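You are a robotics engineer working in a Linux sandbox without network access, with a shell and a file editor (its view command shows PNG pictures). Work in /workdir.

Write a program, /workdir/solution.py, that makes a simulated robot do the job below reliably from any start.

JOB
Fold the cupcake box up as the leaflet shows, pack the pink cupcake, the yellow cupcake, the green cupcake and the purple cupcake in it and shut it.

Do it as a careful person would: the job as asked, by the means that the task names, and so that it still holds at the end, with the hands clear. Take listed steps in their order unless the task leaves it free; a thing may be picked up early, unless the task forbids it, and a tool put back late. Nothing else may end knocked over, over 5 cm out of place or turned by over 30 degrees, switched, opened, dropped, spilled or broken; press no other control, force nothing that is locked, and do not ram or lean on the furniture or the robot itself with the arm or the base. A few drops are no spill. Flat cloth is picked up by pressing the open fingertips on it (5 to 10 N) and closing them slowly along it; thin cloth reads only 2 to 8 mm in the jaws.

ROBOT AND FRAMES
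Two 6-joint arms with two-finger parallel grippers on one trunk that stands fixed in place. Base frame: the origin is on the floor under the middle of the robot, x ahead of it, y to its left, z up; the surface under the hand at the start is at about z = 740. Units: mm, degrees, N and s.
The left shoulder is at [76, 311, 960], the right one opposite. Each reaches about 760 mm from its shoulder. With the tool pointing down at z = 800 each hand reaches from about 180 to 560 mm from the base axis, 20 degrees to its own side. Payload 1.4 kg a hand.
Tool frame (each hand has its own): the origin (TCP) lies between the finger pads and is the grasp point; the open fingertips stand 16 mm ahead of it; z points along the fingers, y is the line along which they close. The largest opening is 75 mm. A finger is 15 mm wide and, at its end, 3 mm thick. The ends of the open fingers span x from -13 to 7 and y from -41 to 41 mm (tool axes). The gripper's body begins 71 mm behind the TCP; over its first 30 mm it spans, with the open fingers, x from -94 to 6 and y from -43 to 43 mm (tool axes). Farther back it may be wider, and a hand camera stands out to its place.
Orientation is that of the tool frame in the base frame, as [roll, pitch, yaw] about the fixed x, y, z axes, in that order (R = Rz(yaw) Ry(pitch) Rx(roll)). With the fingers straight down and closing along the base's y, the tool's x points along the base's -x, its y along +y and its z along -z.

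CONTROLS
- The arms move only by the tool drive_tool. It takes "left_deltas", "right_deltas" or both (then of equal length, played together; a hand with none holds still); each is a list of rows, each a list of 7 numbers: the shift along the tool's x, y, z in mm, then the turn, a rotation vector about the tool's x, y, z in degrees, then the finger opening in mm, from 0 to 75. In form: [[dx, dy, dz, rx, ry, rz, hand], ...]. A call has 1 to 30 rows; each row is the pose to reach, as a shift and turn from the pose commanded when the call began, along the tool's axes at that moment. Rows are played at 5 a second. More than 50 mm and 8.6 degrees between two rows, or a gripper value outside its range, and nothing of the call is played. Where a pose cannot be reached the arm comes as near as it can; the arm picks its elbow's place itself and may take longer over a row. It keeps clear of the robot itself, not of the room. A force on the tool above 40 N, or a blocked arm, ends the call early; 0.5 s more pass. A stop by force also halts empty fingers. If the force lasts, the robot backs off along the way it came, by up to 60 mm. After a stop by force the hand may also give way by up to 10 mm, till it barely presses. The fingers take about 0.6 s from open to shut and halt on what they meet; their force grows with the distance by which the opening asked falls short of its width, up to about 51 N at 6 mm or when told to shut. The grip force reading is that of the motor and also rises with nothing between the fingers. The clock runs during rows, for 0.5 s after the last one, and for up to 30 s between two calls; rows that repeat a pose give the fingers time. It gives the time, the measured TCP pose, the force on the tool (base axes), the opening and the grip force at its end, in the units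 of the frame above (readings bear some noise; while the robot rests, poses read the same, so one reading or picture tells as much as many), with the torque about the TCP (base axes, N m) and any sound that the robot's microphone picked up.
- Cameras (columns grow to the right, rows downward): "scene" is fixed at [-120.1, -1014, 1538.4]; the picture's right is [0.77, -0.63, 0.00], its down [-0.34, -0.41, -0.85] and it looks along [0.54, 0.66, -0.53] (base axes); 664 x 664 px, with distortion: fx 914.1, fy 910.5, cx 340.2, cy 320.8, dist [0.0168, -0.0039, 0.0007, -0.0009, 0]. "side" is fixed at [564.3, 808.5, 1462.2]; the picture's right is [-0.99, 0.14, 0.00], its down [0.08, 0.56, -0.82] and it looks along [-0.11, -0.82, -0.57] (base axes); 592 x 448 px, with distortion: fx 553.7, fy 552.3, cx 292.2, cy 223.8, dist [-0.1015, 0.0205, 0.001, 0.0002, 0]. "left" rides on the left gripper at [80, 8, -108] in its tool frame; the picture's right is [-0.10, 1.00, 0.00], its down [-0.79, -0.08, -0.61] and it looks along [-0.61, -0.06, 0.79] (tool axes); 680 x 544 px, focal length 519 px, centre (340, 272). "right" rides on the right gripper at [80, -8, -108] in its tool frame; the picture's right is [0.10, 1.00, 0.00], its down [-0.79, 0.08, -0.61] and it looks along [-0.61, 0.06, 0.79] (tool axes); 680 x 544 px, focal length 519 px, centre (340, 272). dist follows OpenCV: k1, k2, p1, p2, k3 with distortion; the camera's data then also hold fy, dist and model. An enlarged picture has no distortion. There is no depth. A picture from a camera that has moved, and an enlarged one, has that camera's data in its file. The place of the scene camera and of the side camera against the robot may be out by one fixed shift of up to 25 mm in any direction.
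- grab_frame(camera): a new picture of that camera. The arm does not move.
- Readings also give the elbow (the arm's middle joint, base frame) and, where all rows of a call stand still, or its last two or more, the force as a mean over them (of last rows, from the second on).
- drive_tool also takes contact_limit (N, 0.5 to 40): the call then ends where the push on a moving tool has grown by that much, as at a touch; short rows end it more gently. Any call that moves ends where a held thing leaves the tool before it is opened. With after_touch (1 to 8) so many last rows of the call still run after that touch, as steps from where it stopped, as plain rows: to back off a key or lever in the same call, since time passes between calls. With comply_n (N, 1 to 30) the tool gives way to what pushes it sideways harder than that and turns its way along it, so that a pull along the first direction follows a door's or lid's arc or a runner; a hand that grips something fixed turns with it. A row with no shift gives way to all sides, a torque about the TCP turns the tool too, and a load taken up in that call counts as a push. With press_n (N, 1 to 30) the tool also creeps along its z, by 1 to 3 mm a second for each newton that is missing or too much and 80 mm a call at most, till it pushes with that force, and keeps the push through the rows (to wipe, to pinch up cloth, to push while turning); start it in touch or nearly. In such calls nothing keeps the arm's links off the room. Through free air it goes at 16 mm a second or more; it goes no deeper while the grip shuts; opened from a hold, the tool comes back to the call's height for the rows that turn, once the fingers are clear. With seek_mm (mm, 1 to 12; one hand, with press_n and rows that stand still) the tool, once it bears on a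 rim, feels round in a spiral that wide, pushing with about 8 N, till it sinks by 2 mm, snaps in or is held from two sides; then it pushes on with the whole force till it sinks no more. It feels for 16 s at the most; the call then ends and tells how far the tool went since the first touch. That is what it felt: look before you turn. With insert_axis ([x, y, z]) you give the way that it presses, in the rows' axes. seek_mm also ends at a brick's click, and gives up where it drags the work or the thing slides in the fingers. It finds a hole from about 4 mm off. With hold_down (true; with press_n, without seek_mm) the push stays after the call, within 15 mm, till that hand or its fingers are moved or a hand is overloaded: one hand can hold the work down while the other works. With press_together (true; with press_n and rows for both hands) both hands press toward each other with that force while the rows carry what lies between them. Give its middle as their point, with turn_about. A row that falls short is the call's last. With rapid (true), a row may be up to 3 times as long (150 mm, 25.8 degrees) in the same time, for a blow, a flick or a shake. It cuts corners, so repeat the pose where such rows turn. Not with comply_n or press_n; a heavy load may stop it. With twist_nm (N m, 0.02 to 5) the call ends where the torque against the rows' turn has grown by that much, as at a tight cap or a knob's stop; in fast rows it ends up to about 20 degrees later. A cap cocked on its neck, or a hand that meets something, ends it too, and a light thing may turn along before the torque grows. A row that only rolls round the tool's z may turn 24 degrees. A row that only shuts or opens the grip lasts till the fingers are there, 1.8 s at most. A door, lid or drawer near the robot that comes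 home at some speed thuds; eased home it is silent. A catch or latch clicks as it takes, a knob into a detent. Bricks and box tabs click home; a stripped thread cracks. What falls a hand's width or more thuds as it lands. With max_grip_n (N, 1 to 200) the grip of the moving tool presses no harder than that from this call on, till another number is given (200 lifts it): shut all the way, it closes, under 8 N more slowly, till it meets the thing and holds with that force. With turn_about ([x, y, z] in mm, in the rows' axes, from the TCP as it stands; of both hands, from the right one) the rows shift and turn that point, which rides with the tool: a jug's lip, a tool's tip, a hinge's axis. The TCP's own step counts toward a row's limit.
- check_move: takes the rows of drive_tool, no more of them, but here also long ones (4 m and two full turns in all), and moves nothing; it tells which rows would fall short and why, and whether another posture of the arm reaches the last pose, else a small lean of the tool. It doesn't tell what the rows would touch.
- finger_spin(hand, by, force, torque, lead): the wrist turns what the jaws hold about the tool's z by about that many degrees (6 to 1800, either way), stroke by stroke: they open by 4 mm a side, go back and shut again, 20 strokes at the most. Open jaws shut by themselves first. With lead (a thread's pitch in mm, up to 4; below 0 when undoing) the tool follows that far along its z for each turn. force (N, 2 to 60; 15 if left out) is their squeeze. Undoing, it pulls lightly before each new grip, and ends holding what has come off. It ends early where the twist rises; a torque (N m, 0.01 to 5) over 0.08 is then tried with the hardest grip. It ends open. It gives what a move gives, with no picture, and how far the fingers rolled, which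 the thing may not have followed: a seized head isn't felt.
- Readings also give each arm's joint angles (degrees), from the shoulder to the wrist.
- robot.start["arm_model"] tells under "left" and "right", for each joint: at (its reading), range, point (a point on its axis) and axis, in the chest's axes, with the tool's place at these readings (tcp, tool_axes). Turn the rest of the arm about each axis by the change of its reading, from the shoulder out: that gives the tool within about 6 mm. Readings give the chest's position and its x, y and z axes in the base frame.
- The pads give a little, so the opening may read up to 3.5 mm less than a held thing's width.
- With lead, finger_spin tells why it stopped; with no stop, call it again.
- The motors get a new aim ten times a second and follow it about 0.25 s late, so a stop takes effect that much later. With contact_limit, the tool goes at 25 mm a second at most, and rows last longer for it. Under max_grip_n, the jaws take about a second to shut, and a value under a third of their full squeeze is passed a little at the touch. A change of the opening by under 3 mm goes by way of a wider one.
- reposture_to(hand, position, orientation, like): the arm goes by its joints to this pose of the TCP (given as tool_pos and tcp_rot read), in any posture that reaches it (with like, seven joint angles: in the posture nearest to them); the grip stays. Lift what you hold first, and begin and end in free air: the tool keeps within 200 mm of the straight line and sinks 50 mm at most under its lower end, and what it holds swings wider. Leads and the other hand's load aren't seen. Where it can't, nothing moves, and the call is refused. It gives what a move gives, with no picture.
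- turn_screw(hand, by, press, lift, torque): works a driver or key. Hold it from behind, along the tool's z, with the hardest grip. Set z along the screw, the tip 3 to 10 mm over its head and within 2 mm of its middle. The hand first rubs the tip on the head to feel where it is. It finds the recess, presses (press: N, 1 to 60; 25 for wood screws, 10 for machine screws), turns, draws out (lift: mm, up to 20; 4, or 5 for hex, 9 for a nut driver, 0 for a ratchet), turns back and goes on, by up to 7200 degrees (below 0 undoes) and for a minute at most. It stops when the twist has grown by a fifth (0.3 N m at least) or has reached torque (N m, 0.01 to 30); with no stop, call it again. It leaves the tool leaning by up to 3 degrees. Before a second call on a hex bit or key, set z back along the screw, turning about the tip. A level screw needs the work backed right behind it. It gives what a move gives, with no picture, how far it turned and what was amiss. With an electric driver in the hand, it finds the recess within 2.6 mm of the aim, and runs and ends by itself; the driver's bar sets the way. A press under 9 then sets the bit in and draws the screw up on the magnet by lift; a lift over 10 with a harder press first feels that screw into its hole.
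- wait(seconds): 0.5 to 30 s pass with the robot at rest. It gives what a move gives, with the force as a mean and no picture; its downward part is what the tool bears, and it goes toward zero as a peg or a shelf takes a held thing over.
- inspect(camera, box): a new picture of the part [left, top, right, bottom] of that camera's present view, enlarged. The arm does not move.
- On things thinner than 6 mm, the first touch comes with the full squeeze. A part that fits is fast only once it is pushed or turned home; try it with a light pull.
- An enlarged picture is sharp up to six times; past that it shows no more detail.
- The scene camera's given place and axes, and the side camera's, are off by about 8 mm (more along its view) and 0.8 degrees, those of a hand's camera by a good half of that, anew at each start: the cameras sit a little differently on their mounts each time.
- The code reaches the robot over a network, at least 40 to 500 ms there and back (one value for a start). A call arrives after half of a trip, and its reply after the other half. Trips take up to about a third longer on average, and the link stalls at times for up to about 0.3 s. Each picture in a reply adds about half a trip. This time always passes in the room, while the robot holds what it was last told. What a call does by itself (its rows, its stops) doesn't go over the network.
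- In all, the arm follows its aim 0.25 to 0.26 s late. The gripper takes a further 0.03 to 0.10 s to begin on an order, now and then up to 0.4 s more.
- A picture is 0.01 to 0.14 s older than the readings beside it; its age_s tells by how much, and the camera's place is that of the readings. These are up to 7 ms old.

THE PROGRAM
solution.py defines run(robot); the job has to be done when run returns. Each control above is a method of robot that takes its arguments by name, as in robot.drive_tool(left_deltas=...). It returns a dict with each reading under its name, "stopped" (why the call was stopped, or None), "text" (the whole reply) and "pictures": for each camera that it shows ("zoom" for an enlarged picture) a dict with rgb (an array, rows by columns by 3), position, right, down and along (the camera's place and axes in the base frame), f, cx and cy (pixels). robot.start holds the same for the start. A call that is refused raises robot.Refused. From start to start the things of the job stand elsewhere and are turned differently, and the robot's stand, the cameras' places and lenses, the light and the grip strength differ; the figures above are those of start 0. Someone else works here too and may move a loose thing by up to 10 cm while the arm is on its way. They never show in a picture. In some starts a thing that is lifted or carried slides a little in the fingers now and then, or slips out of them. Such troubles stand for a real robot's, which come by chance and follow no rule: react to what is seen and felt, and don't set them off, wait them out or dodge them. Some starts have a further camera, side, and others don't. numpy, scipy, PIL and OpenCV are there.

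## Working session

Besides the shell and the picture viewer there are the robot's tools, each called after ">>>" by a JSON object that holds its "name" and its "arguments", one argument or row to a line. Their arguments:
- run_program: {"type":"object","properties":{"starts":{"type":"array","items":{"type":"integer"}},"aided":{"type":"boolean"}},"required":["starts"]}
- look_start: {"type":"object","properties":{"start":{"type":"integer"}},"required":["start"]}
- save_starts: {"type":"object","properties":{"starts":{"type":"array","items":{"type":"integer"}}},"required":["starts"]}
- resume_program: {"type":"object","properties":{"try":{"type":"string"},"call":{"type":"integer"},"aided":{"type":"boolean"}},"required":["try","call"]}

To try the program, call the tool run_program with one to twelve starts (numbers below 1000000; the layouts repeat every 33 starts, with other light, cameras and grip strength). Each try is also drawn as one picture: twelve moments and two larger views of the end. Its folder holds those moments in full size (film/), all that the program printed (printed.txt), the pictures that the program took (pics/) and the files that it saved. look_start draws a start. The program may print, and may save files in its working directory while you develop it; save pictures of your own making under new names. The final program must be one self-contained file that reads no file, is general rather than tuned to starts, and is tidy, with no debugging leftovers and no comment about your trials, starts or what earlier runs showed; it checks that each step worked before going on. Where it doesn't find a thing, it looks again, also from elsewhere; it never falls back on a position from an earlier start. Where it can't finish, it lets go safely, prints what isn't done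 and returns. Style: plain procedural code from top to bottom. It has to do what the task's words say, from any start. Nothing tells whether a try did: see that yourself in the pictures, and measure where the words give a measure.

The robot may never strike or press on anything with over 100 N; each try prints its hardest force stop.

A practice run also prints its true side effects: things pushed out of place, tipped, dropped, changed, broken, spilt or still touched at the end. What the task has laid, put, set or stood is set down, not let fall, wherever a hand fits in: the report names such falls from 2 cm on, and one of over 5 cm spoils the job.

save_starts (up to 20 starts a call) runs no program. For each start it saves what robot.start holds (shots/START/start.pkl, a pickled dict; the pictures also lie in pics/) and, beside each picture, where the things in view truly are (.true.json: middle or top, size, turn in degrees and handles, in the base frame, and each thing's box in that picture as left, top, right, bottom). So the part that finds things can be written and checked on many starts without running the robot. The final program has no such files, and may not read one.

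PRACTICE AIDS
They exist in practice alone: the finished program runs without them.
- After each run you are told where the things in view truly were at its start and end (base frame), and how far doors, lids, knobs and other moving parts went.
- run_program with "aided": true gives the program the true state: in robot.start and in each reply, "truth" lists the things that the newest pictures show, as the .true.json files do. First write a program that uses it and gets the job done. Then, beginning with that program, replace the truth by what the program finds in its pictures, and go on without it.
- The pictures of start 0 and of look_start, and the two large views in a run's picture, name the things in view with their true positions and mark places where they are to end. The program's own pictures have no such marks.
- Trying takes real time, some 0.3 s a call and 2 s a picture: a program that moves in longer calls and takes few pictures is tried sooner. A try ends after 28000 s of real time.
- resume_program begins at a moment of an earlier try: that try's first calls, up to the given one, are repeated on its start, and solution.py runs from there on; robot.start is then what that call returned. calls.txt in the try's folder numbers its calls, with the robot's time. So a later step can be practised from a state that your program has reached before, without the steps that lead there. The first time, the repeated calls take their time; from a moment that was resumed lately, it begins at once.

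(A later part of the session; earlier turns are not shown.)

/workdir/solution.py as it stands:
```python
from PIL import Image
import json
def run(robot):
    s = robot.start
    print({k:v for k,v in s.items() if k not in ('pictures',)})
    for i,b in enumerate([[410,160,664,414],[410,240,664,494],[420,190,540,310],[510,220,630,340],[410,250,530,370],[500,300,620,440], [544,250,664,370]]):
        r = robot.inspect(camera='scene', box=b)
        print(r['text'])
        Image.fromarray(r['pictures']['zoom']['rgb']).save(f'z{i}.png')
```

View /workdir/pics/m0.png

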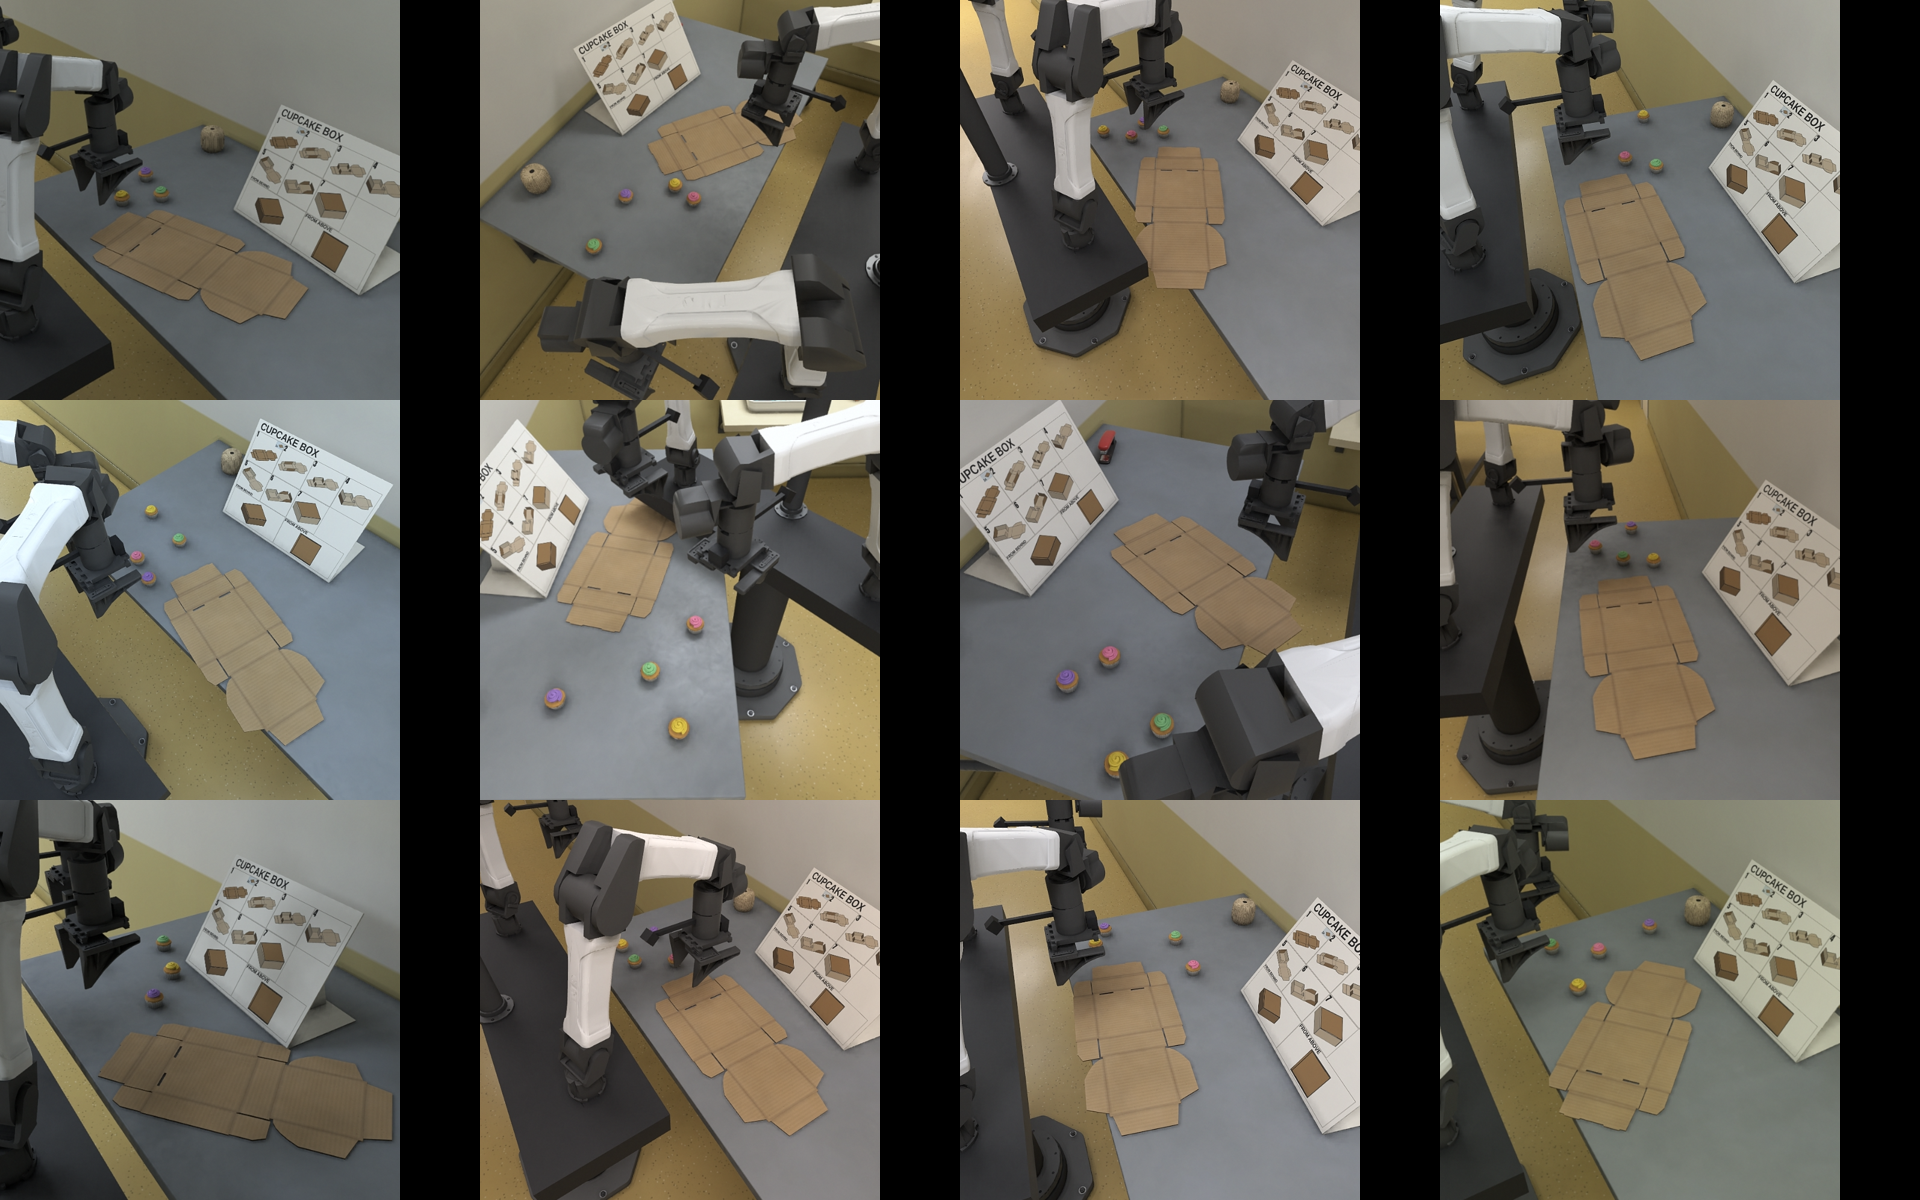

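```bash
cd /workdir; cat > geo.py <<'EOF'
import pickle, json, glob, numpy as np, os
from collections import defaultdict
acc=defaultdict(list)
for s in range(20):
    th={}
    for f in glob.glob(f'shots/{s}/pics/*.true.json'):
        for t in json.load(open(f))['things']: th[t['name']]=t
    b=th['cupcake box']
    c=np.array(b['centre'])
    # refine yaw
    a=np.radians(b['yaw'])
    R=np.array([[np.cos(a),-np.sin(a),0],[np.sin(a),np.cos(a),0],[0,0,1]])
    for n,t in th.items():
        if n.startswith('cupcake box'):
            for k in ('centre','pivot','top'):
                if k in t: acc[n,k].append(R.T@(np.array(t[k])-c))
            if 'axis' in t: acc[n,'axis'].append(R.T@np.array(t['axis']))
            if 'handles' in t: acc[n,'handle'].append(R.T@(np.array(t['handles'][0])-c))
            if 'shut_open' in t: acc[n,'so'].append(t['shut_open'])
np.set_printoptions(precision=1,suppress=True)
for k,v in sorted(acc.items()): print(k,len(v),np.mean(v,0),np.std(v,0))
for s in range(20):
    st = pickle.load(open(f'shots/{s}/start.pkl','rb'))
    p=st['pictures']
    print(s,p['scene']['position'],p['scene']['along'],round(p['scene']['f']),p['side']['position'],p['side']['along'],round(p['side']['f']),p['side']['rgb'].shape, p['left']['f'],p['left']['rgb'].shape)
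print({k:v for k,v in p['scene'].items() if k!='rgb'})
EOF
python3 geo.py
```

```text
('cupcake box', 'centre') 20 [0. 0. 0.] [0. 0. 0.]
('cupcake box back wall', 'axis') 20 [1. 0. 0.] [0. 0. 0.]
('cupcake box back wall', 'centre') 20 [ -0.1 108.4   0. ] [0.7 0.4 0. ]
('cupcake box back wall', 'pivot') 20 [-0.  81.6  0. ] [0.6 0.4 0. ]
('cupcake box back wall', 'so') 20 [90.  0.] [0. 0.]
('cupcake box front wall', 'axis') 20 [-1. -0.  0.] [0. 0. 0.]
('cupcake box front wall', 'centre') 20 [  -0.  -108.1    0. ] [0.7 0.5 0. ]
('cupcake box front wall', 'pivot') 20 [  0.1 -81.4   0. ] [0.5 0.4 0. ]
('cupcake box front wall', 'so') 20 [90.  0.] [0. 0.]
('cupcake box inner wall', 'axis') 18 [-1.  0.  0.] [0. 0. 0.]
('cupcake box inner wall', 'centre') 18 [  -0.  -167.6    0. ] [1.  0.4 0. ]
('cupcake box inner wall', 'handle') 18 [  -0.1 -185.6    0. ] [1.  0.3 0. ]
('cupcake box inner wall', 'pivot') 18 [   0.  -141.4    0. ] [0.8 0.4 0. ]
('cupcake box inner wall', 'so') 18 [90.  0.] [0. 0.]
('cupcake box inside', 'top') 20 [-0.   1.8  2. ] [0.3 0.5 0. ]
('cupcake box left back ear', 'axis') 12 [ 1. -0.  0.] [0. 0. 0.]
('cupcake box left back ear', 'centre') 12 [-103.   107.7    0. ] [0.8 0.6 0. ]
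('cupcake box left back ear', 'handle') 12 [-92.5 130.4   0. ] [0.8 0.5 0. ]
('cupcake box left back ear', 'pivot') 12 [-103.8   78.2    0. ] [0.6 0.5 0. ]
('cupcake box left back ear', 'so') 12 [90.  0.] [0. 0.]
('cupcake box left front ear', 'axis') 14 [-1.  0.  0.] [0. 0. 0.]
('cupcake box left front ear', 'centre') 14 [-102.9 -107.4    0. ] [0.7 0.6 0. ]
('cupcake box left front ear', 'handle') 14 [ -92.5 -130.2    0. ] [0.8 0.7 0. ]
('cupcake box left front ear', 'pivot') 14 [-103.7  -78.     0. ] [0.6 0.7 0. ]
('cupcake box left front ear', 'so') 14 [90.  0.] [0. 0.]
('cupcake box left lid wing', 'axis') 3 [0. 1. 0.] [0. 0. 0.]
('cupcake box left lid wing', 'centre') 3 [-92.5 215.    0. ] [1.3 0.4 0. ]
('cupcake box left lid wing', 'handle') 3 [-108.8  227.4    0. ] [1.1 0.9 0. ]
('cupcake box left lid wing', 'pivot') 3 [-72.  211.6   0. ] [1.3 0.5 0. ]
('cupcake box left lid wing', 'so') 3 [90.  0.] [0. 0.]
('cupcake box left side', 'axis') 17 [-0.  1.  0.] [0. 0. 0.]
('cupcake box left side', 'centre') 17 [-103.3    0.1    0. ] [0.4 0.8 0. ]
('cupcake box left side', 'pivot') 17 [-76.5   0.1   0. ] [0.5 0.5 0. ]
('cupcake box left side', 'so') 17 [90.  0.] [0. 0.]
('cupcake box lid', 'axis') 7 [1. 0. 0.] [0. 0. 0.]
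('cupcake box lid', 'centre') 7 [  0.1 211.4   0. ] [1.3 0.3 0. ]
('cupcake box lid', 'pivot') 7 [  0.1 134.8   0. ] [1.  0.3 0. ]
('cupcake box lid', 'so') 7 [90.  0.] [0. 0.]
('cupcake box lid flap', 'axis') 2 [1. 0. 0.] [0. 0. 0.]
('cupcake box lid flap', 'centre') 2 [  0.8 310.2   0. ] [1.5 0.3 0. ]
('cupcake box lid flap', 'handle') 2 [  0.4 324.6   0. ] [1.8 0.  0. ]
('cupcake box lid flap', 'pivot') 2 [  0.4 288.    0. ] [1.6 0.6 0. ]
('cupcake box lid flap', 'so') 2 [90.  0.] [0. 0.]
('cupcake box right back ear', 'axis') 18 [1. 0. 0.] [0. 0. 0.]
('cupcake box right back ear', 'centre') 18 [103.  107.7   0. ] [0.7 0.8 0. ]
('cupcake box right back ear', 'handle') 18 [ 98.6 130.3   0. ] [0.9 0.8 0. ]
('cupcake box right back ear', 'pivot') 18 [103.6  78.2   0. ] [0.6 0.7 0. ]
('cupcake box right back ear', 'so') 18 [90.  0.] [0. 0.]
('cupcake box right front ear', 'axis') 17 [-1. -0.  0.] [0. 0. 0.]
('cupcake box right front ear', 'centre') 17 [ 103.1 -107.4    0. ] [0.7 0.8 0. ]
('cupcake box right front ear', 'handle') 17 [  99. -130.    0.] [0.9 0.6 0. ]
('cupcake box right front ear', 'pivot') 17 [103.9 -77.9   0. ] [0.5 0.7 0. ]
('cupcake box right front ear', 'so') 17 [90.  0.] [0. 0.]
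('cupcake box right lid wing', 'axis') 11 [ 0. -1.  0.] [0. 0. 0.]
('cupcake box right lid wing', 'centre') 11 [ 92.5 214.7   0. ] [1.5 0.6 0. ]
('cupcake box right lid wing', 'handle') 11 [109.1 227.2   0. ] [1.5 0.9 0. ]
('cupcake box right lid wing', 'pivot') 11 [ 71.9 211.4   0. ] [1.3 0.5 0. ]
('cupcake box right lid wing', 'so') 11 [90.  0.] [0. 0.]
('cupcake box right side', 'axis') 19 [ 0. -1.  0.] [0. 0. 0.]
('cupcake box right side', 'centre') 19 [103.2   0.    0. ] [0.4 0.6 0. ]
('cupcake box right side', 'pivot') 19 [76.5  0.1  0. ] [0.4 0.6 0. ]
('cupcake box right side', 'so') 19 [90.  0.] [0. 0.]
('cupcake box wall top', 'axis') 19 [-1.  0.  0.] [0. 0. 0.]
('cupcake box wall top', 'centre') 19 [   0.  -138.2    0. ] [0.7 0.4 0. ]
('cupcake box wall top', 'pivot') 19 [   0.1 -134.6    0. ] [0.7 0.4 0. ]
('cupcake box wall top', 'so') 19 [90.  0.] [0. 0.]
0 [ -120.1 -1014.   1538.4] [ 0.5  0.7 -0.5] 914 [ 564.3  808.5 1462.2] [-0.1 -0.8 -0.6] 554 (448, 592, 3) 519.3 (544, 680, 3)
1 [ 178.5  497.1 1657.8] [ 0.3 -0.5 -0.8] 611 [  45.1 -697.4 1548.7] [ 0.4  0.5 -0.8] 392 (448, 592, 3) 519.3 (544, 680, 3)
2 [   5.5 -768.3 1464.3] [ 0.4  0.6 -0.7] 535 [  611.6 -1116.2  1682. ] [-0.2  0.7 -0.6] 554 (448, 592, 3) 519.3 (544, 680, 3)
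3 [ 254.4 -813.4 1480.6] [ 0.2  0.7 -0.7] 596 [ 796.4 -782.1 1908.3] [-0.3  0.5 -0.8] 524 (448, 592, 3) 519.3 (544, 680, 3)
4 [ 163.4 -537.7 1616.3] [ 0.4  0.4 -0.8] 602 [ 199.7  533.4 1894.9] [ 0.3 -0.5 -0.8] 554 (448, 592, 3) 519.3 (544, 680, 3)
5 [ 773.2  382.4 1546.4] [-0.5 -0.4 -0.8] 638 [ 747.7 1026.1 2064.7] [-0.2 -0.6 -0.7] 554 (448, 592, 3) 519.3 (544, 680, 3)
6 [ 274.4  679.1 1554.4] [ 0.2 -0.7 -0.7] 813 [ 159.4 -810.  1799.4] [ 0.3  0.6 -0.7] 554 (448, 592, 3) 519.3 (544, 680, 3)
7 [ 388.8 -825.1 1387.9] [ 0.1  0.8 -0.6] 613 [ -142.5 -1329.6  1804.7] [ 0.3  0.7 -0.6] 554 (448, 592, 3) 519.3 (544, 680, 3)
8 [  52.4 -763.6 1371.9] [ 0.5  0.7 -0.5] 813 [ -265.7 -1328.9  1748.1] [ 0.4  0.7 -0.5] 554 (448, 592, 3) 519.3 (544, 680, 3)
9 [  16.1 -713.5 1481.5] [ 0.4  0.6 -0.7] 587 [-631.4 -841.5 2014. ] [ 0.6  0.4 -0.7] 554 (448, 592, 3) 519.3 (544, 680, 3)
10 [ 268.1 -689.2 1468.4] [ 0.3  0.7 -0.7] 642 [ 845.7  563.  1467.3] [-0.5 -0.5 -0.7] 425 (448, 592, 3) 519.3 (544, 680, 3)
11 [  98.  -911.9 1647.5] [ 0.4  0.7 -0.7] 875 [-520.5 -988.9 1715.7] [ 0.6  0.6 -0.5] 554 (448, 592, 3) 519.3 (544, 680, 3)
12 [ 127.1 -676.4 1458.2] [ 0.3  0.7 -0.6] 560 [ 353.9  613.5 1456.4] [ 0.  -0.7 -0.7] 475 (448, 592, 3) 519.3 (544, 680, 3)
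13 [ -369.7 -1099.8  1981.6] [ 0.4  0.6 -0.7] 914 [  136.3 -1043.1  1662.1] [ 0.2  0.7 -0.7] 514 (448, 592, 3) 519.3 (544, 680, 3)
14 [ 586.3 1061.1 1574. ] [-0.1 -0.8 -0.5] 914 [ 780.3 1827.1 2005. ] [-0.2 -0.8 -0.5] 554 (448, 592, 3) 519.3 (544, 680, 3)
15 [-150.6 -884.1 2244.5] [ 0.4  0.4 -0.8] 914 [ 831.7 -441.1 1633.2] [-0.4  0.3 -0.8] 456 (448, 592, 3) 519.3 (544, 680, 3)
16 [ 867.9  316.1 1655.3] [-0.5 -0.3 -0.8] 752 [ 520.4  795.2 1400.1] [-0.  -0.9 -0.5] 554 (448, 592, 3) 519.3 (544, 680, 3)
17 [  111.1 -1022.8  1663.3] [ 0.4  0.7 -0.7] 914 [ 745.   554.9 1815.1] [-0.2 -0.5 -0.8] 554 (448, 592, 3) 519.3 (544, 680, 3)
18 [ 569.   655.  1388.2] [-0.2 -0.8 -0.6] 795 [1277.7  442.1 1575.8] [-0.7 -0.4 -0.6] 554 (448, 592, 3) 519.3 (544, 680, 3)
19 [  161.4 -1172.9  1604.7] [ 0.3  0.7 -0.6] 914 [ 635.5  317.3 1624.4] [-0.2 -0.5 -0.9] 506 (448, 592, 3) 519.3 (544, 680, 3)
{'position': array([  161.4, -1172.9,  1604.7]), 'right': array([ 0.9, -0.3,  0. ]), 'down': array([-0.2, -0.6, -0.8]), 'along': array([ 0.3,  0.7, -0.6]), 'f': 914.1, 'cx': 340.2, 'cy': 320.8, 'fy': 910.5, 'dist': array([ 0., -0.,  0., -0.,  0.]), 'model': 'radial', 'age_s': 0.097}
```

View /workdir/pics/m1.png

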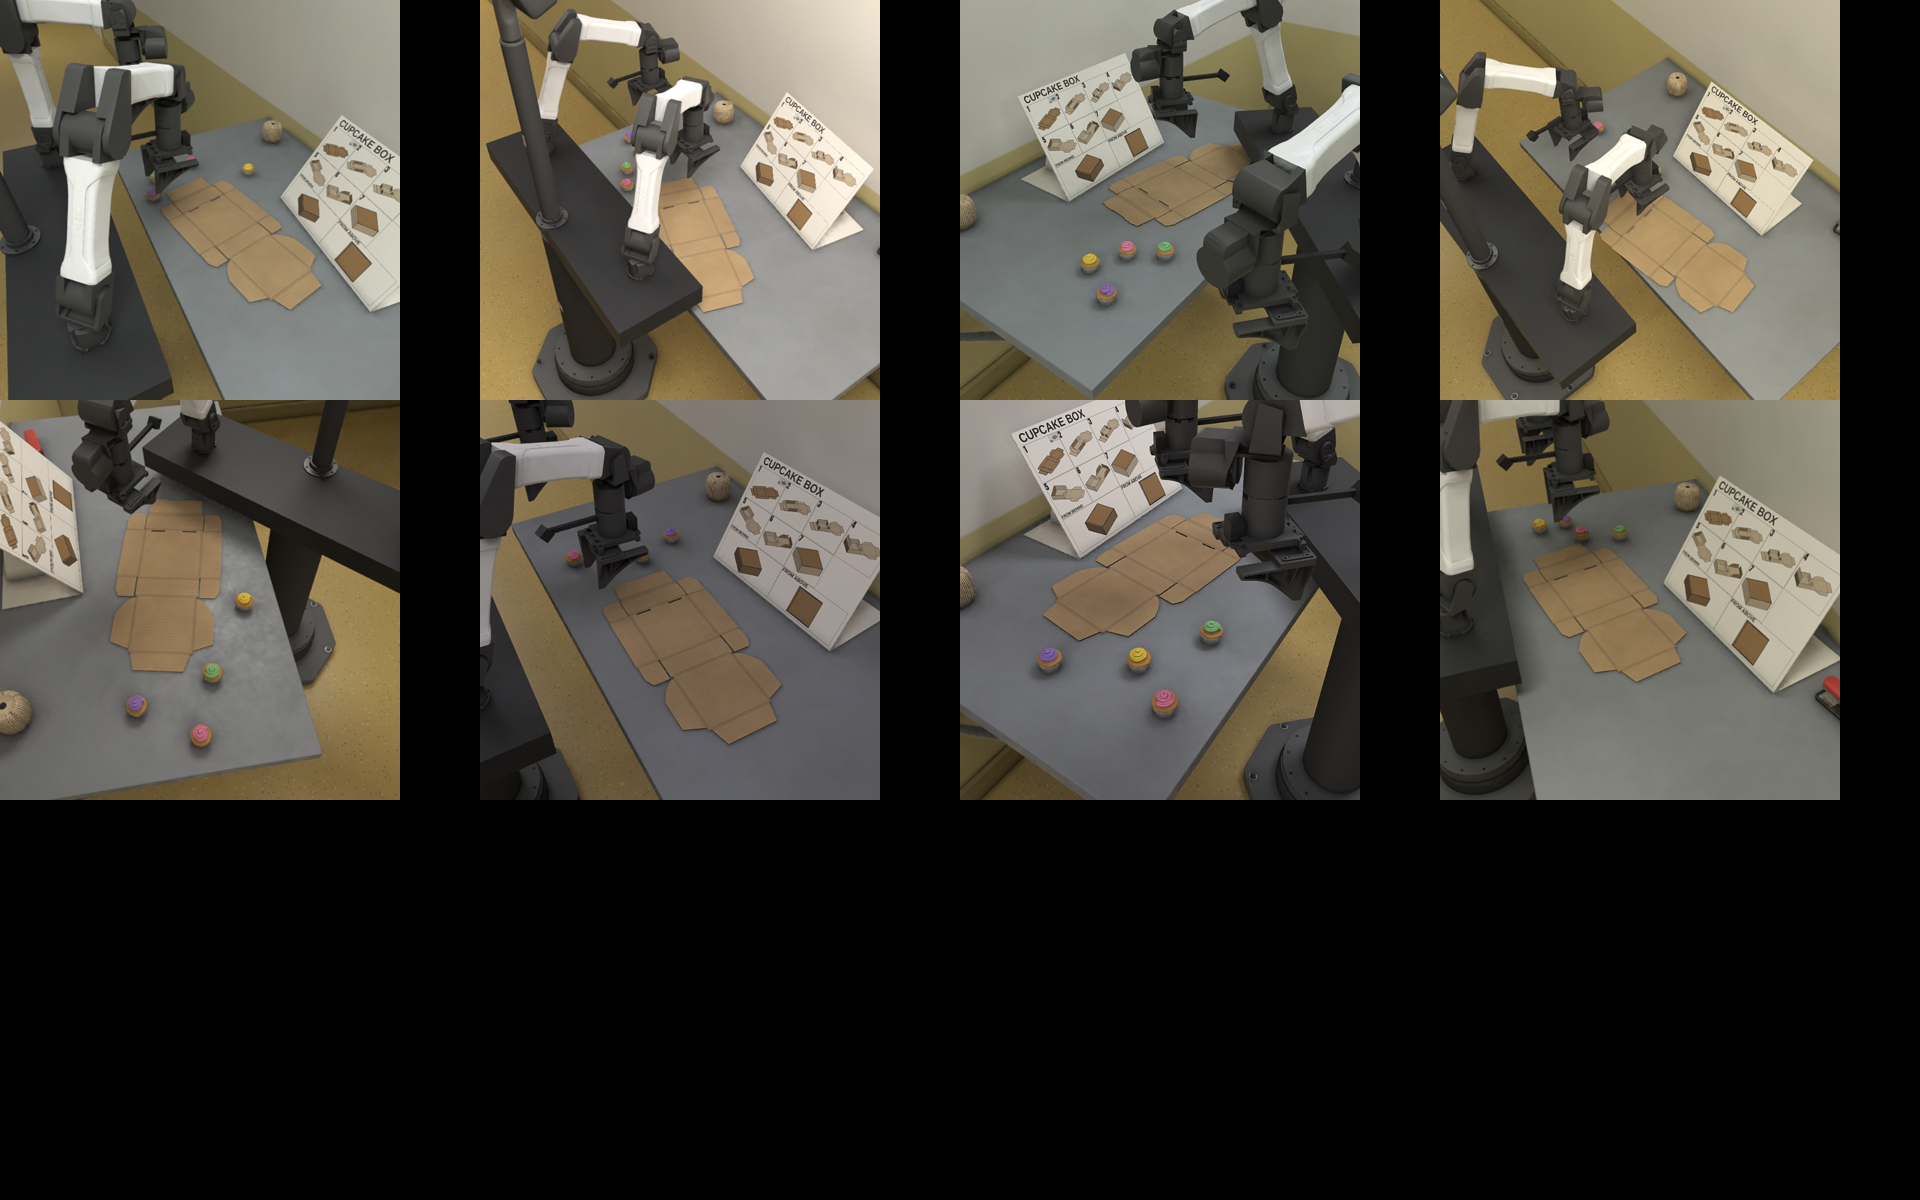

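```bash
cd /workdir; cat > topv.py <<'EOF'
import pickle, json, glob, numpy as np, os, cv2
def project(c,P):
    P=np.asarray(P,float); d=P-np.array(c['position'])
    z=d@np.array(c['along']); x=d@np.array(c['right'])/z; y=d@np.array(c['down'])/z
    if 'dist' in c:
        k1,k2,p1,p2,k3=c['dist']; r2=np.minimum(x*x+y*y,1.5); g=1+k1*r2+k2*r2*r2+k3*r2**3
        x,y=x*g+2*p1*x*y+p2*(r2+2*x*x), y*g+p1*(r2+2*y*y)+2*p2*x*y
    u=c['f']*x+c['cx']; v=c.get('fy',c['f'])*y+c['cy']
    u=np.where(z>1,u,-1e4)
    return np.stack([u,v],-1)
def top(c,res=3.0,x0=100,x1=1000,y0=-700,y1=500,z=741):
    X,Y=np.meshgrid(np.arange(x1,x0,-res),np.arange(y1,y0,-res),indexing='ij')
    uv=project(c,np.stack([X,Y,np.full_like(X,z)],-1)).astype(np.float32)
    return cv2.remap(c['rgb'],uv[...,0],uv[...,1],cv2.INTER_LINEAR)
if __name__=='__main__':
    tiles=[]
    for s in range(20):
        st = pickle.load(open(f'shots/{s}/start.pkl','rb'))
        a=top(st['pictures']['scene']); b=top(st['pictures']['side'])
        m=a.sum(-1)==0; a[m]=b[m]
        f=lambda x,y:(int((500-y)/3),int((1000-x)/3))
        for y in (300,-300): cv2.circle(a,f(60,y),int(560/3),(255,0,0),1)
        cv2.drawMarker(a,f(400,0),(0,255,0),cv2.MARKER_CROSS,8)
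        cv2.putText(a,str(s),(5,20),0,0.7,(255,255,0),2)
        tiles.append(a)
    W=np.vstack([np.hstack(tiles[i*4:i*4+4]) for i in range(5)])
    cv2.imwrite('pics/top.png',W[...,::-1])
EOF
python3 topv.py
```

```text
(no output)
```

View /workdir/pics/top.png

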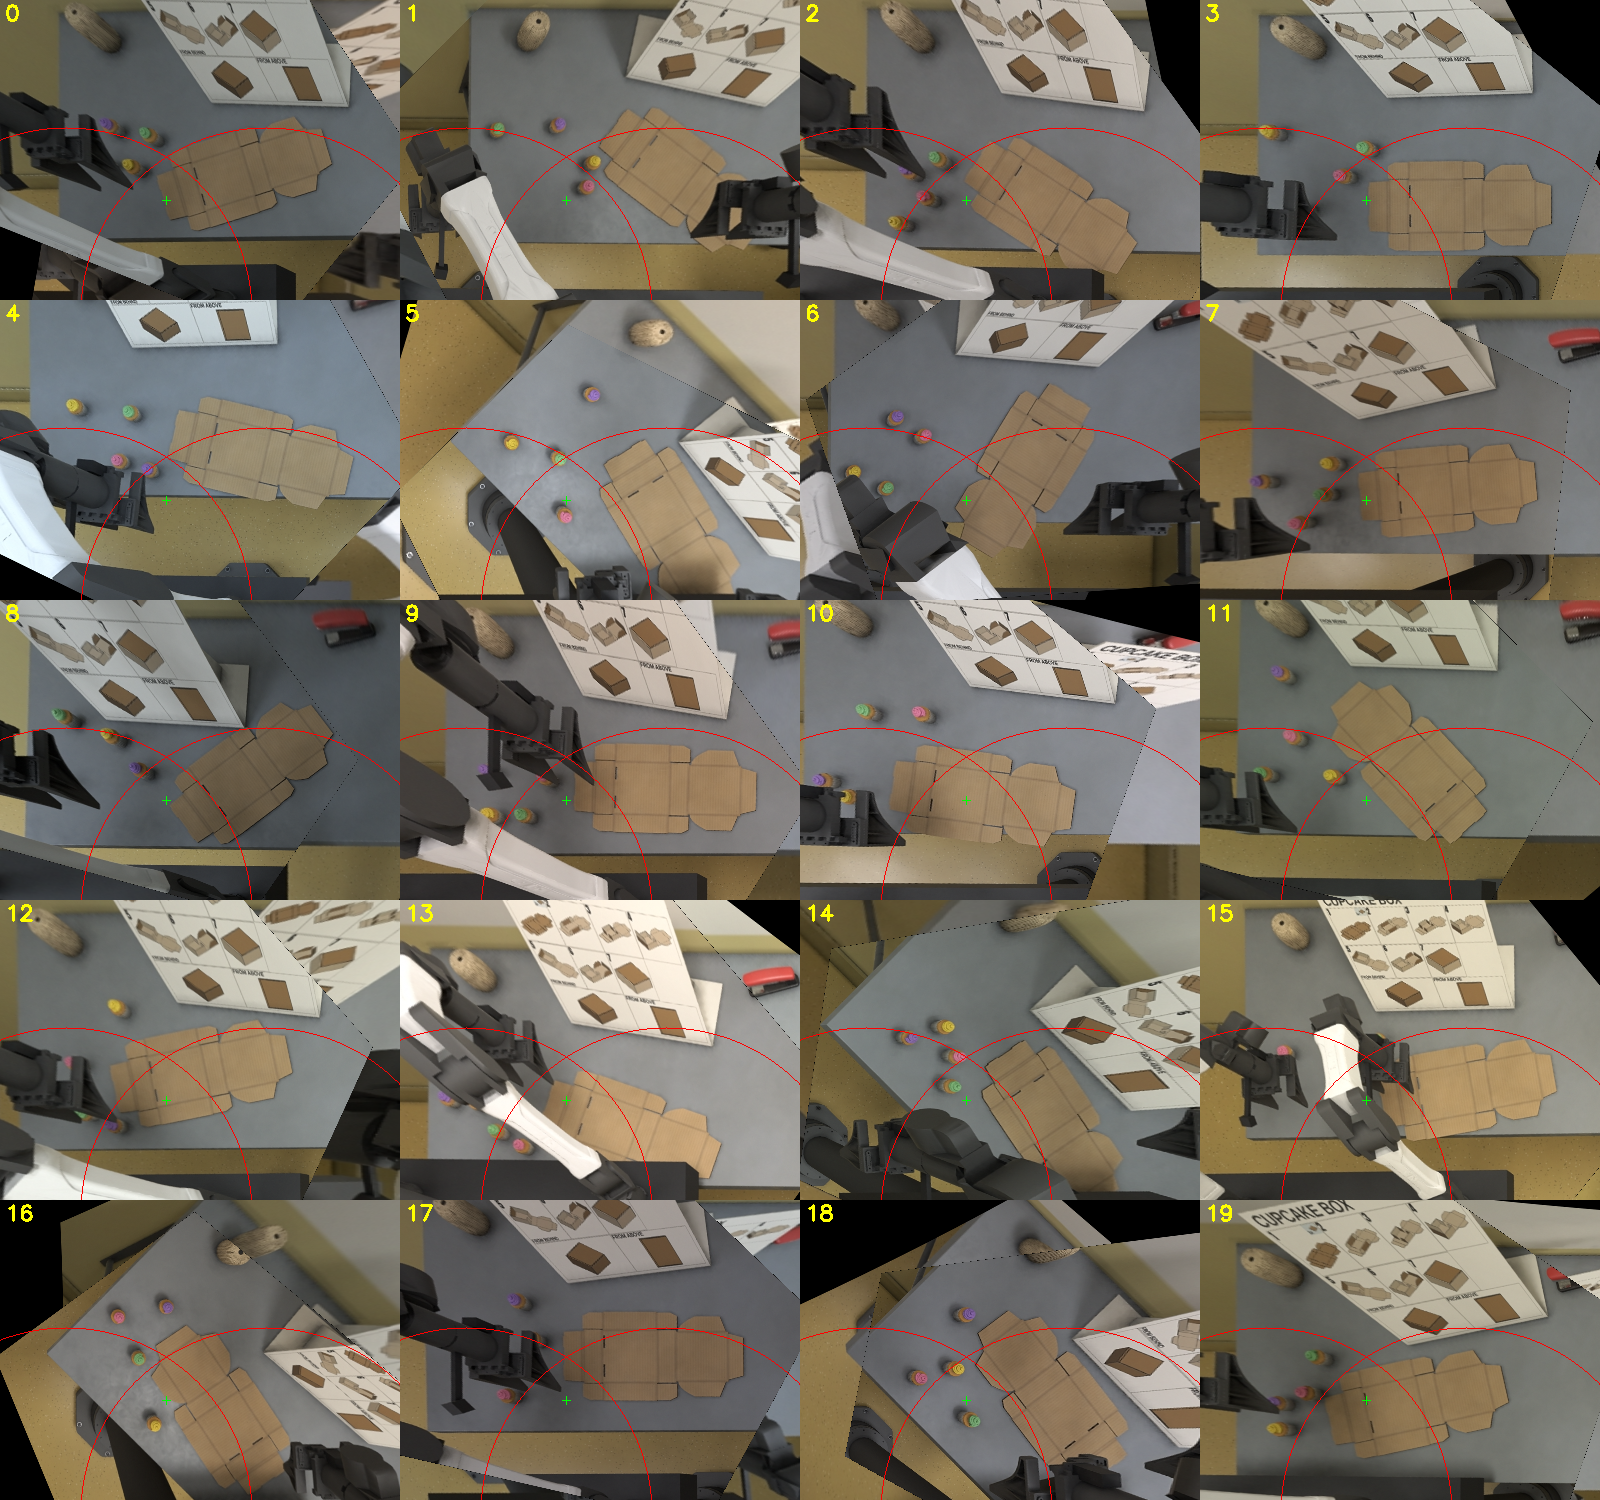

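```bash
cd /workdir; mkdir -p dev; cat > dev/base0.py <<'EOF'
import numpy as np, cv2, time, pickle
from scipy.spatial.transform import Rotation as Rot
np.set_printoptions(precision=1, suppress=True, linewidth=200)
def rv(v): return Rot.from_rotvec(np.radians(v)).as_matrix()
def torv(R): return np.degrees(Rot.from_matrix(R).as_rotvec())
def pose(R,p):
    T=np.eye(4); T[:3,:3]=R; T[:3,3]=p; return T
def meas(r,h): return pose(Rot.from_euler('xyz',r[h+'_tcp_rot'],degrees=True).as_matrix(), r[h+'_tool_pos'])
def inv(T): return np.linalg.inv(T)
DOWN=np.diag([-1.,1,-1])
def save(name,rgb): cv2.imwrite(name+'.jpg',np.ascontiguousarray(rgb[...,::-1]),[1,92])
EOF
cat dev/base0.py > solution.py; cat >> solution.py <<'EOF'
def run(robot):
    r=robot.start
    cmd={h:meas(r,h) for h in ('left','right')}
    def go(h,T,op=75,n=None,**k):
        D=inv(cmd[h])@T; d=D[:3,3]; w=torv(D[:3,:3])
        n=n or int(max(np.linalg.norm(d)/25,np.linalg.norm(w)/6,1)+1)
        rows=[[*(d*(i+1)/n),*(w*(i+1)/n),op] for i in range(n)]
        t=time.time()
        r=robot.drive_tool(**{h+'_deltas':[[float(x) for x in q] for q in rows]},**k)
        cmd[h]=T.copy(); M=meas(r,h)
        print(h,'t',r['time'],'real %.1f'%(time.time()-t),'cmd',T[:3,3],'err',M[:3,3]-T[:3,3],torv(M[:3,:3]@T[:3,:3].T),'F',r[h+'_wrist_force'],r['stopped'],list(r.get('pictures',{})),len(r.get('truth',[])))
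        return r
    r=go('right',pose(DOWN,[420,-250,900])); print(r['text']); print(r.keys())
    for p in ([420,-250,850],[420,-250,800],[420,-250,803],[420,-250,806],[420,-250,809],[420,-250,812],[423,-250,812],[426,-250,812],[429,-250,812],[432,-250,812],[432,-247,812],[432,-244,812],[432,-241,812],[520,-250,800],[320,-250,800],[420,-50,800],[420,-450,800],[420,-200,790]):
        go('right',pose(DOWN,p))
    r=robot.wait(seconds=2); print(r['right_tool_pos'],r['right_wrist_force'])
    r=go('right',pose(DOWN,[420,-200,740]),contact_limit=5); print(r['text'])
    r=robot.drive_tool(right_deltas=[[0,0,0,0,0,0,75]]); print(r['right_tool_pos'],r['right_wrist_force'])
    r=robot.drive_tool(right_deltas=[[0,0,-20,0,0,0,75],[0,0,-40,0,0,0,75]]); print(r['right_tool_pos'],r['right_wrist_force'])
    print(robot.check_move(right_deltas=[[-400,0,0,0,0,0,75]]))
    print(robot.check_move(right_deltas=[[0,0,0,0,0,0,75]]))
    r=robot.reposture_to(hand='right',position=[420,-250,900],orientation=[180,0,180]); print(r['text'])
    t=time.time()
    r=robot.grab_frame(camera='right'); print(time.time()-t, r['text']); save('r',r['pictures']['right']['rgb'])
EOF
```

```text
(no output)
```

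>>> {"name": "run_program", "arguments": {
  "starts": [0],
  "aided": true
}}

```text
start 0: the program ran to its end; ended at 42 s after 27 calls; force stops 0; side effects: none; picture: runs/003_start0/film.png
truly, at the start (base frame, mm): cupcake box middle [473.0, -168.0, 741.0], turned -163.0 degrees; pink cupcake middle [511.0, 173.0, 761.0], turned -126.0 degrees; cupcake box inside top [473.0, -170.0, 743.0], turned -163.0 degrees; yellow cupcake middle [498.0, 83.0, 761.0], turned -34.0 degrees; green cupcake middle [591.0, 31.0, 761.0], turned -16.0 degrees; purple cupcake middle [621.0, 151.0, 761.0], turned -171.0 degrees; cupcake box right front ear middle [343.0, -94.0, 741.0], turned to -0.0 degrees (shut 90.0, open 0.0); cupcake box right side middle [374.0, -198.0, 741.0], turned to -0.0 degrees (shut 90.0, open 0.0); cupcake box front wall middle [442.0, -64.0, 741.0], turned to -0.0 degrees (shut 90.0, open 0.0); cupcake box wall top middle [433.0, -36.0, 741.0], turned to -0.0 degrees (shut 90.0, open 0.0); cupcake box inner wall middle [425.0, -8.0, 741.0], turned to -0.0 degrees (shut 90.0, open 0.0); cupcake box right back ear middle [405.0, -301.0, 741.0], turned to 0.0 degrees (shut 90.0, open 0.0); cupcake box back wall middle [504.0, -272.0, 741.0], turned to -0.0 degrees (shut 90.0, open 0.0); cupcake box left front ear middle [541.0, -36.0, 741.0], turned to -0.0 degrees (shut 90.0, open 0.0); cupcake box left side middle [572.0, -139.0, 741.0], turned to -0.0 degrees (shut 90.0, open 0.0); cupcake box right lid wing middle [445.0, -400.0, 741.0], turned to 0.0 degrees (shut 90.0, open 0.0)
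truly, at the end (base frame, mm): cupcake box middle [473.0, -168.0, 741.0], turned -163.0 degrees; pink cupcake middle [511.0, 173.0, 761.0], turned -126.0 degrees; cupcake box inside top [473.0, -170.0, 743.0], turned -163.0 degrees; yellow cupcake middle [498.0, 83.0, 761.0], turned -34.0 degrees; green cupcake middle [591.0, 31.0, 761.0], turned -16.0 degrees; purple cupcake middle [621.0, 151.0, 761.0], turned -171.0 degrees; cupcake box right back ear middle [405.0, -301.0, 742.0], turned to 0.0 degrees (shut 90.0, open 0.0); cupcake box right side middle [374.0, -198.0, 742.0], turned to 0.0 degrees (shut 90.0, open 0.0); cupcake box back wall middle [504.0, -272.0, 742.0], turned to 0.0 degrees (shut 90.0, open 0.0); cupcake box right lid wing middle [445.0, -400.0, 742.0], turned to 0.0 degrees (shut 90.0, open 0.0); cupcake box lid middle [533.0, -371.0, 742.0], turned to -0.0 degrees (shut 90.0, open 0.0); cupcake box right front ear middle [343.0, -94.0, 742.0], turned to 0.0 degrees (shut 90.0, open 0.0); cupcake box left back ear middle [602.0, -242.0, 742.0], turned to 0.0 degrees (shut 90.0, open 0.0); cupcake box front wall middle [442.0, -64.0, 742.0], turned to 0.0 degrees (shut 90.0, open 0.0); cupcake box left side middle [572.0, -139.0, 741.0], turned to 0.0 degrees (shut 90.0, open 0.0); cupcake box wall top middle [433.0, -36.0, 742.0], turned to -0.0 degrees (shut 90.0, open 0.0)
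truly, parts that move: cupcake box right front ear turns from 90 (shut) to 0 (open) degrees: -0 at the start, -0 to -0 on the way, 0 at the end; cupcake box right side turns from 90 (shut) to 0 (open) degrees: -0 at the start, -0 to -0 on the way, 0 at the end; cupcake box front wall turns from 90 (shut) to 0 (open) degrees: -0 at the start, -0 to -0 on the way, 0 at the end; cupcake box wall top turns from 90 (shut) to 0 (open) degrees: -0 at the start, -0 to -0 on the way, -0 at the end; cupcake box inner wall turns from 90 (shut) to 0 (open) degrees: -0 at the start, -0 to -0 on the way, -0 at the end; cupcake box right back ear turns from 90 (shut) to 0 (open) degrees: 0 at the start, 0 to 0 on the way, 0 at the end; cupcake box back wall turns from 90 (shut) to 0 (open) degrees: -0 at the start, -0 to -0 on the way, 0 at the end; cupcake box left front ear turns from 90 (shut) to 0 (open) degrees: -0 at the start, -0 to -0 on the way, -0 at the end
 -321.0, 742.0]], 'moves': 'turns', 'axis': [-0.96, -0.29, 0.0], 'pivot': [396.0, -273.0, 742.0], 'now': 0.0, 'shut_open': [90.0, 0.0]}, {'name': 'cupcake box back wall', 'centre': [504.0, -272.0, 742.0], 'moves': 'turns', 'axis': [-0.96, -0.29, 0.0], 'pivot': [496.0, -246.0, 741.0], 'now': 0.0, 'shut_open': [90.0, 0.0]}, {'name': 'cupcake box right front ear', 'centre': [343.0, -94.0, 742.0], 'handles': [[341.0, -72.0, 742.0]], 'moves': 'turns', 'axis': [0.96, 0.29, 0.0], 'pivot': [351.0, -123.0, 742.0], 'now': 0.0, 'shut_open': [90.0, 0.0]}, {'name': 'cupcake box front wall', 'centre': [442.0, -64.0, 742.0], 'moves': 'turns', 'axis': [0.96, 0.29, 0.0], 'pivot': [449.0, -90.0, 741.0], 'now': 0.0, 'shut_open': [90.0, 0.0]}, {'name': 'cupcake box left side', 'centre': [572.0, -139.0, 741.0], 'moves': 'turns', 'axis': [0.29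, -0.96, 0.0], 'pivot': [546.0, -146.0, 741.0], 'now': 0.0, 'shut_open': [90.0, 0.0]}, {'name': 'cupcake box wall top', 'centre': [433.0, -36.0, 742.0], 'moves': 'turns', 'axis': [0.96, 0.29, 0.0], 'pivot': [434.0, -39.0, 742.0], 'now': -0.0, 'shut_open': [90.0, 0.0]}, {'name': 'cupcake box left back ear', 'centre': [602.0, -242.0, 742.0], 'handles': [[598.0, -267.0, 742.0]], 'moves': 'turns', 'axis': [-0.96, -0.29, 0.0], 'pivot': [594.0, -214.0, 741.0], 'now': 0.0, 'shut_open': [90.0, 0.0]}, {'name': 'cupcake box inner wall', 'centre': [425.0, -7.0, 742.0], 'handles': [[420.0, 10.0, 742.0]], 'moves': 'turns', 'axis': [0.96, 0.29, 0.0], 'pivot': [432.0, -33.0, 742.0], 'now': -0.0, 'shut_open': [90.0, 0.0]}, {'name': 'cupcake box right lid wing', 'centre': [445.0, -400.0, 742.0], 'handles': [[433.0, -417.0, 742.0]], 'moves': 'turns', 'axis': [-0.29, 0.96, 0.0], 'pivot': [464.0, -391.0, 742.0], 'now': 0.0, 'shut_open': [90.0, 0.0]}], 'pictures': {}}
time: 41.5
left_tool_pos: [331.3, 519.9, 951.1]
left_tcp_rot: [179.1, -0.1, -179.9]
left_wrist_force: [0.8, -0.2, 0.3]
left_moment: [-0.02, 0.01, 0.02]
left_opening: 74.9
left_gripper_force: 0.1
left_joint angles: [-34.6, 24.8, 0.0, 80.9, 73.9, 90.8, -34.4]
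left_elbow: [169.5, 375.3, 1201.3]
right_tool_pos: [421.4, -250.0, 901.6]
right_tcp_rot: [179.9, 0.7, 179.9]
right_wrist_force: [-2.2, 0.1, -0.7]
right_moment: [-0.01, 0.01, -0.01]
right_opening: 75.4
right_gripper_force: 0.0
right_joint angles: [7.1, 31.2, 0.0, 82.5, 65.6, 90.0, 7.2]
right_elbow: [216.0, -281.4, 1186.2]
chest position: [-0.0, 0.0, 960.0]
chest axes: [[1.0, 0.0, 0.0], [0.0, 1.0, 0.0], [0.0, 0.0, 1.0]]
0.6641671657562256 taken
```

```bash
cd /workdir; cat $(ls -d runs/* | tail -1)/printed.txt | cut -c1-400 | grep -v "^left_\|^chest" | head -70
```

```text
right t 2.3 real 1.1 cmd [ 420. -250.  900.] err [-1.7 -1.5  0.7] [-0.2  0.2  0. ] F [-2.2, -0.7, -0.6] None [] 16
time: 2.3
right_tool_pos: [418.3, -251.5, 900.7]
right_tcp_rot: [-179.8, -0.2, -180.0]
right_wrist_force: [-2.2, -0.7, -0.6]
right_moment: [-0.02, -0.03, -0.05]
right_opening: 75.4
right_gripper_force: 0.1
right_joint angles: [6.9, 31.5, 0.0, 82.4, 66.3, 90.2, 6.9]
right_elbow: [214.9, -281.2, 1186.2]
right joints allow a turn about the tool's z of: [110.0, -130.0]
dict_keys(['stopped', 'text', 'time', 'left_tool_pos', 'left_tcp_rot', 'left_wrist_force', 'left_moment', 'left_opening', 'left_gripper_force', 'left_joint angles', 'left_elbow', 'right_tool_pos', 'right_tcp_rot', 'right_wrist_force', 'right_moment', 'right_opening', 'right_gripper_force', 'right_joint angles', 'right_elbow', "right joints allow a turn about the tool's z of", 'chest position', 'ch
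right t 3.7 real 0.7 cmd [ 420. -250.  850.] err [ 0.1 -0.4  3. ] [-0.2 -0.3  0.1] F [0.9, 0.2, 1.0] None [] 16
right t 5.2 real 0.7 cmd [ 420. -250.  800.] err [1.  0.6 2. ] [-0.2 -0.2  0.2] F [-2.2, -0.9, -0.4] None [] 16
right t 6.3 real 0.9 cmd [ 420. -250.  803.] err [ 0.7 -1.5 -0.1] [-0.2  0.  -0. ] F [-0.5, 0.6, -1.2] None [] 16
right t 7.5 real 0.5 cmd [ 420. -250.  806.] err [-0.4 -0.7 -3.1] [-0.2  0.1  0.1] F [0.4, -0.1, -0.4] None [] 16
right t 8.7 real 0.5 cmd [ 420. -250.  809.] err [-2.  -0.2 -4.6] [-0.3  0.6  0.1] F [-1.8, -0.5, 0.5] None [] 16
right t 9.9 real 0.5 cmd [ 420. -250.  812.] err [-1.5 -0.7 -4.9] [-0.3  0.5  0.1] F [0.5, -0.4, -0.9] None [] 16
right t 11.1 real 0.7 cmd [ 423. -250.  812.] err [-0.5 -0.9 -1.7] [-0.2 -0.   0. ] F [-0.8, 0.9, 0.6] None [] 16
right t 12.3 real 0.8 cmd [ 426. -250.  812.] err [ 1.1 -0.2  0.9] [-0.2 -0.3 -0. ] F [-0.8, -1.0, 0.9] None [] 16
right t 13.5 real 0.5 cmd [ 429. -250.  812.] err [ 0.5 -0.2  0.4] [-0.2 -0.2 -0. ] F [-1.6, 0.5, 0.2] None [] 16
right t 14.7 real 0.5 cmd [ 432. -250.  812.] err [ 0.1 -0.1  0.6] [-0.2 -0.3 -0. ] F [-0.2, 0.5, 0.2] None [] 16
right t 15.9 real 0.6 cmd [ 432. -247.  812.] err [ 0.2 -1.2  0.9] [-0.2 -0.3  0.2] F [-0.8, -0.8, -0.5] None [] 16
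right t 17.1 real 0.5 cmd [ 432. -244.  812.] err [ 0.1 -2.   1.2] [-0.2 -0.2  0.1] F [-0.9, -0.7, -0.1] None [] 16
right t 18.3 real 0.8 cmd [ 432. -241.  812.] err [ 0.6 -2.2  0.3] [-0.2 -0.1  0.1] F [-1.4, 0.0, 0.7] None [] 16
right t 19.9 real 0.8 cmd [ 520. -250.  800.] err [ 1.4 -0.5  1.1] [-0.2 -0.2 -0. ] F [-4.5, 0.1, -0.1] None [] 16
right t 22.5 real 1.3 cmd [ 320. -250.  800.] err [ 0.  -1.3 -1.6] [-0.2  0.3  0.1] F [1.3, 0.2, -0.2] None [] 16
right t 25.1 real 1.5 cmd [420. -50. 800.] err [ 1.2 -1.6  1.7] [ 0.3 -0.1  0.1] F [-3.3, -2.3, 0.1] None [] 16
right t 29.3 real 1.6 cmd [ 420. -450.  800.] err [ 0.3 -0.9  0.8] [-0.7  0.  -0. ] F [-0.6, -0.1, 0.9] None [] 16
right t 32.3 real 1.8 cmd [ 420. -200.  790.] err [ 0.9 -1.9 -0.2] [ 0.1 -0.2  0.1] F [-1.0, 0.1, 0.7] None [] 16
[421.3, -201.5, 789.8] [-0.7, -0.1, -0.6]
right t 37.6 real 2.0 cmd [ 420. -200.  740.] err [ 1.6 -0.8 19.3] [ 0.1 -0.2  0.1] F [0.4, -0.6, 0.4] stopped in row 3 (right hand): the force on the tool changed by as much as was asked; the commanded pose now lies on the row's line, as far along as the tool got [] 16
time: 37.6
right_tool_pos: [421.6, -200.8, 759.3]
right_tcp_rot: [179.9, 0.2, -179.9]
right_wrist_force: [0.4, -0.6, 0.4]
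right_moment: [0.02, 0.01, -0.03]
right_opening: 75.4
right_gripper_force: 0.0
right_joint angles: [13.7, 45.9, 0.0, 92.7, 41.2, 89.9, 13.7]
right_elbow: [264.0, -248.7, 1146.5]
right joints allow a turn about the tool's z of: [100.0, -130.0]
stopped in row 3 (right hand): the force on the tool changed by as much as was asked; the commanded pose now lies on the row's line, as far along as the tool got
[421.6, -200.9, 759.3] [0.5, 0.2, 0.4]
[419.4, -200.9, 795.2] [2.7, -0.8, -1.3]
{'stopped': None, 'text': "right hand would fall short: row 1 (row 1: the arm can't take that pose from this posture; short by 283.0 mm and 0.0 degrees; no clear posture reaches the last pose from here)", 'right hand would fall short': "row 1 (row 1: the arm can't take that pose from this posture; short by 283.0 mm and 0.0 degrees; no clear posture reaches the last pose from here)", 'truth': [{'na
{'stopped': None, 'text': 'every row is in reach', 'every row is in reach': '', 'truth': [{'name': 'cupcake box', 'centre': [473.0, -168.0, 741.0], 'size': [153.0, 163.0, 3.0], 'yaw': -163.0, 'tilt': 0, 'foot_top_z': [740.0, 743.0]}, {'name': 'pink cupcake', 'centre': [511.0, 173.0, 761.0], 'size': [43.0, 43.0, 43.0], 'yaw': -126.0, 'tilt': 0, 'foot_top_z': [740.0, 783.0]}, {'name': 'cupcake box i
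time: 41.5
right_tool_pos: [421.4, -250.0, 901.6]
right_tcp_rot: [179.9, 0.7, 179.9]
right_wrist_force: [-2.2, 0.1, -0.7]
right_moment: [-0.01, 0.01, -0.01]
right_opening: 75.4
right_gripper_force: 0.0
right_joint angles: [7.1, 31.2, 0.0, 82.5, 65.6, 90.0, 7.2]
right_elbow: [216.0, -281.4, 1186.2]
0.6641671657562256 taken
```

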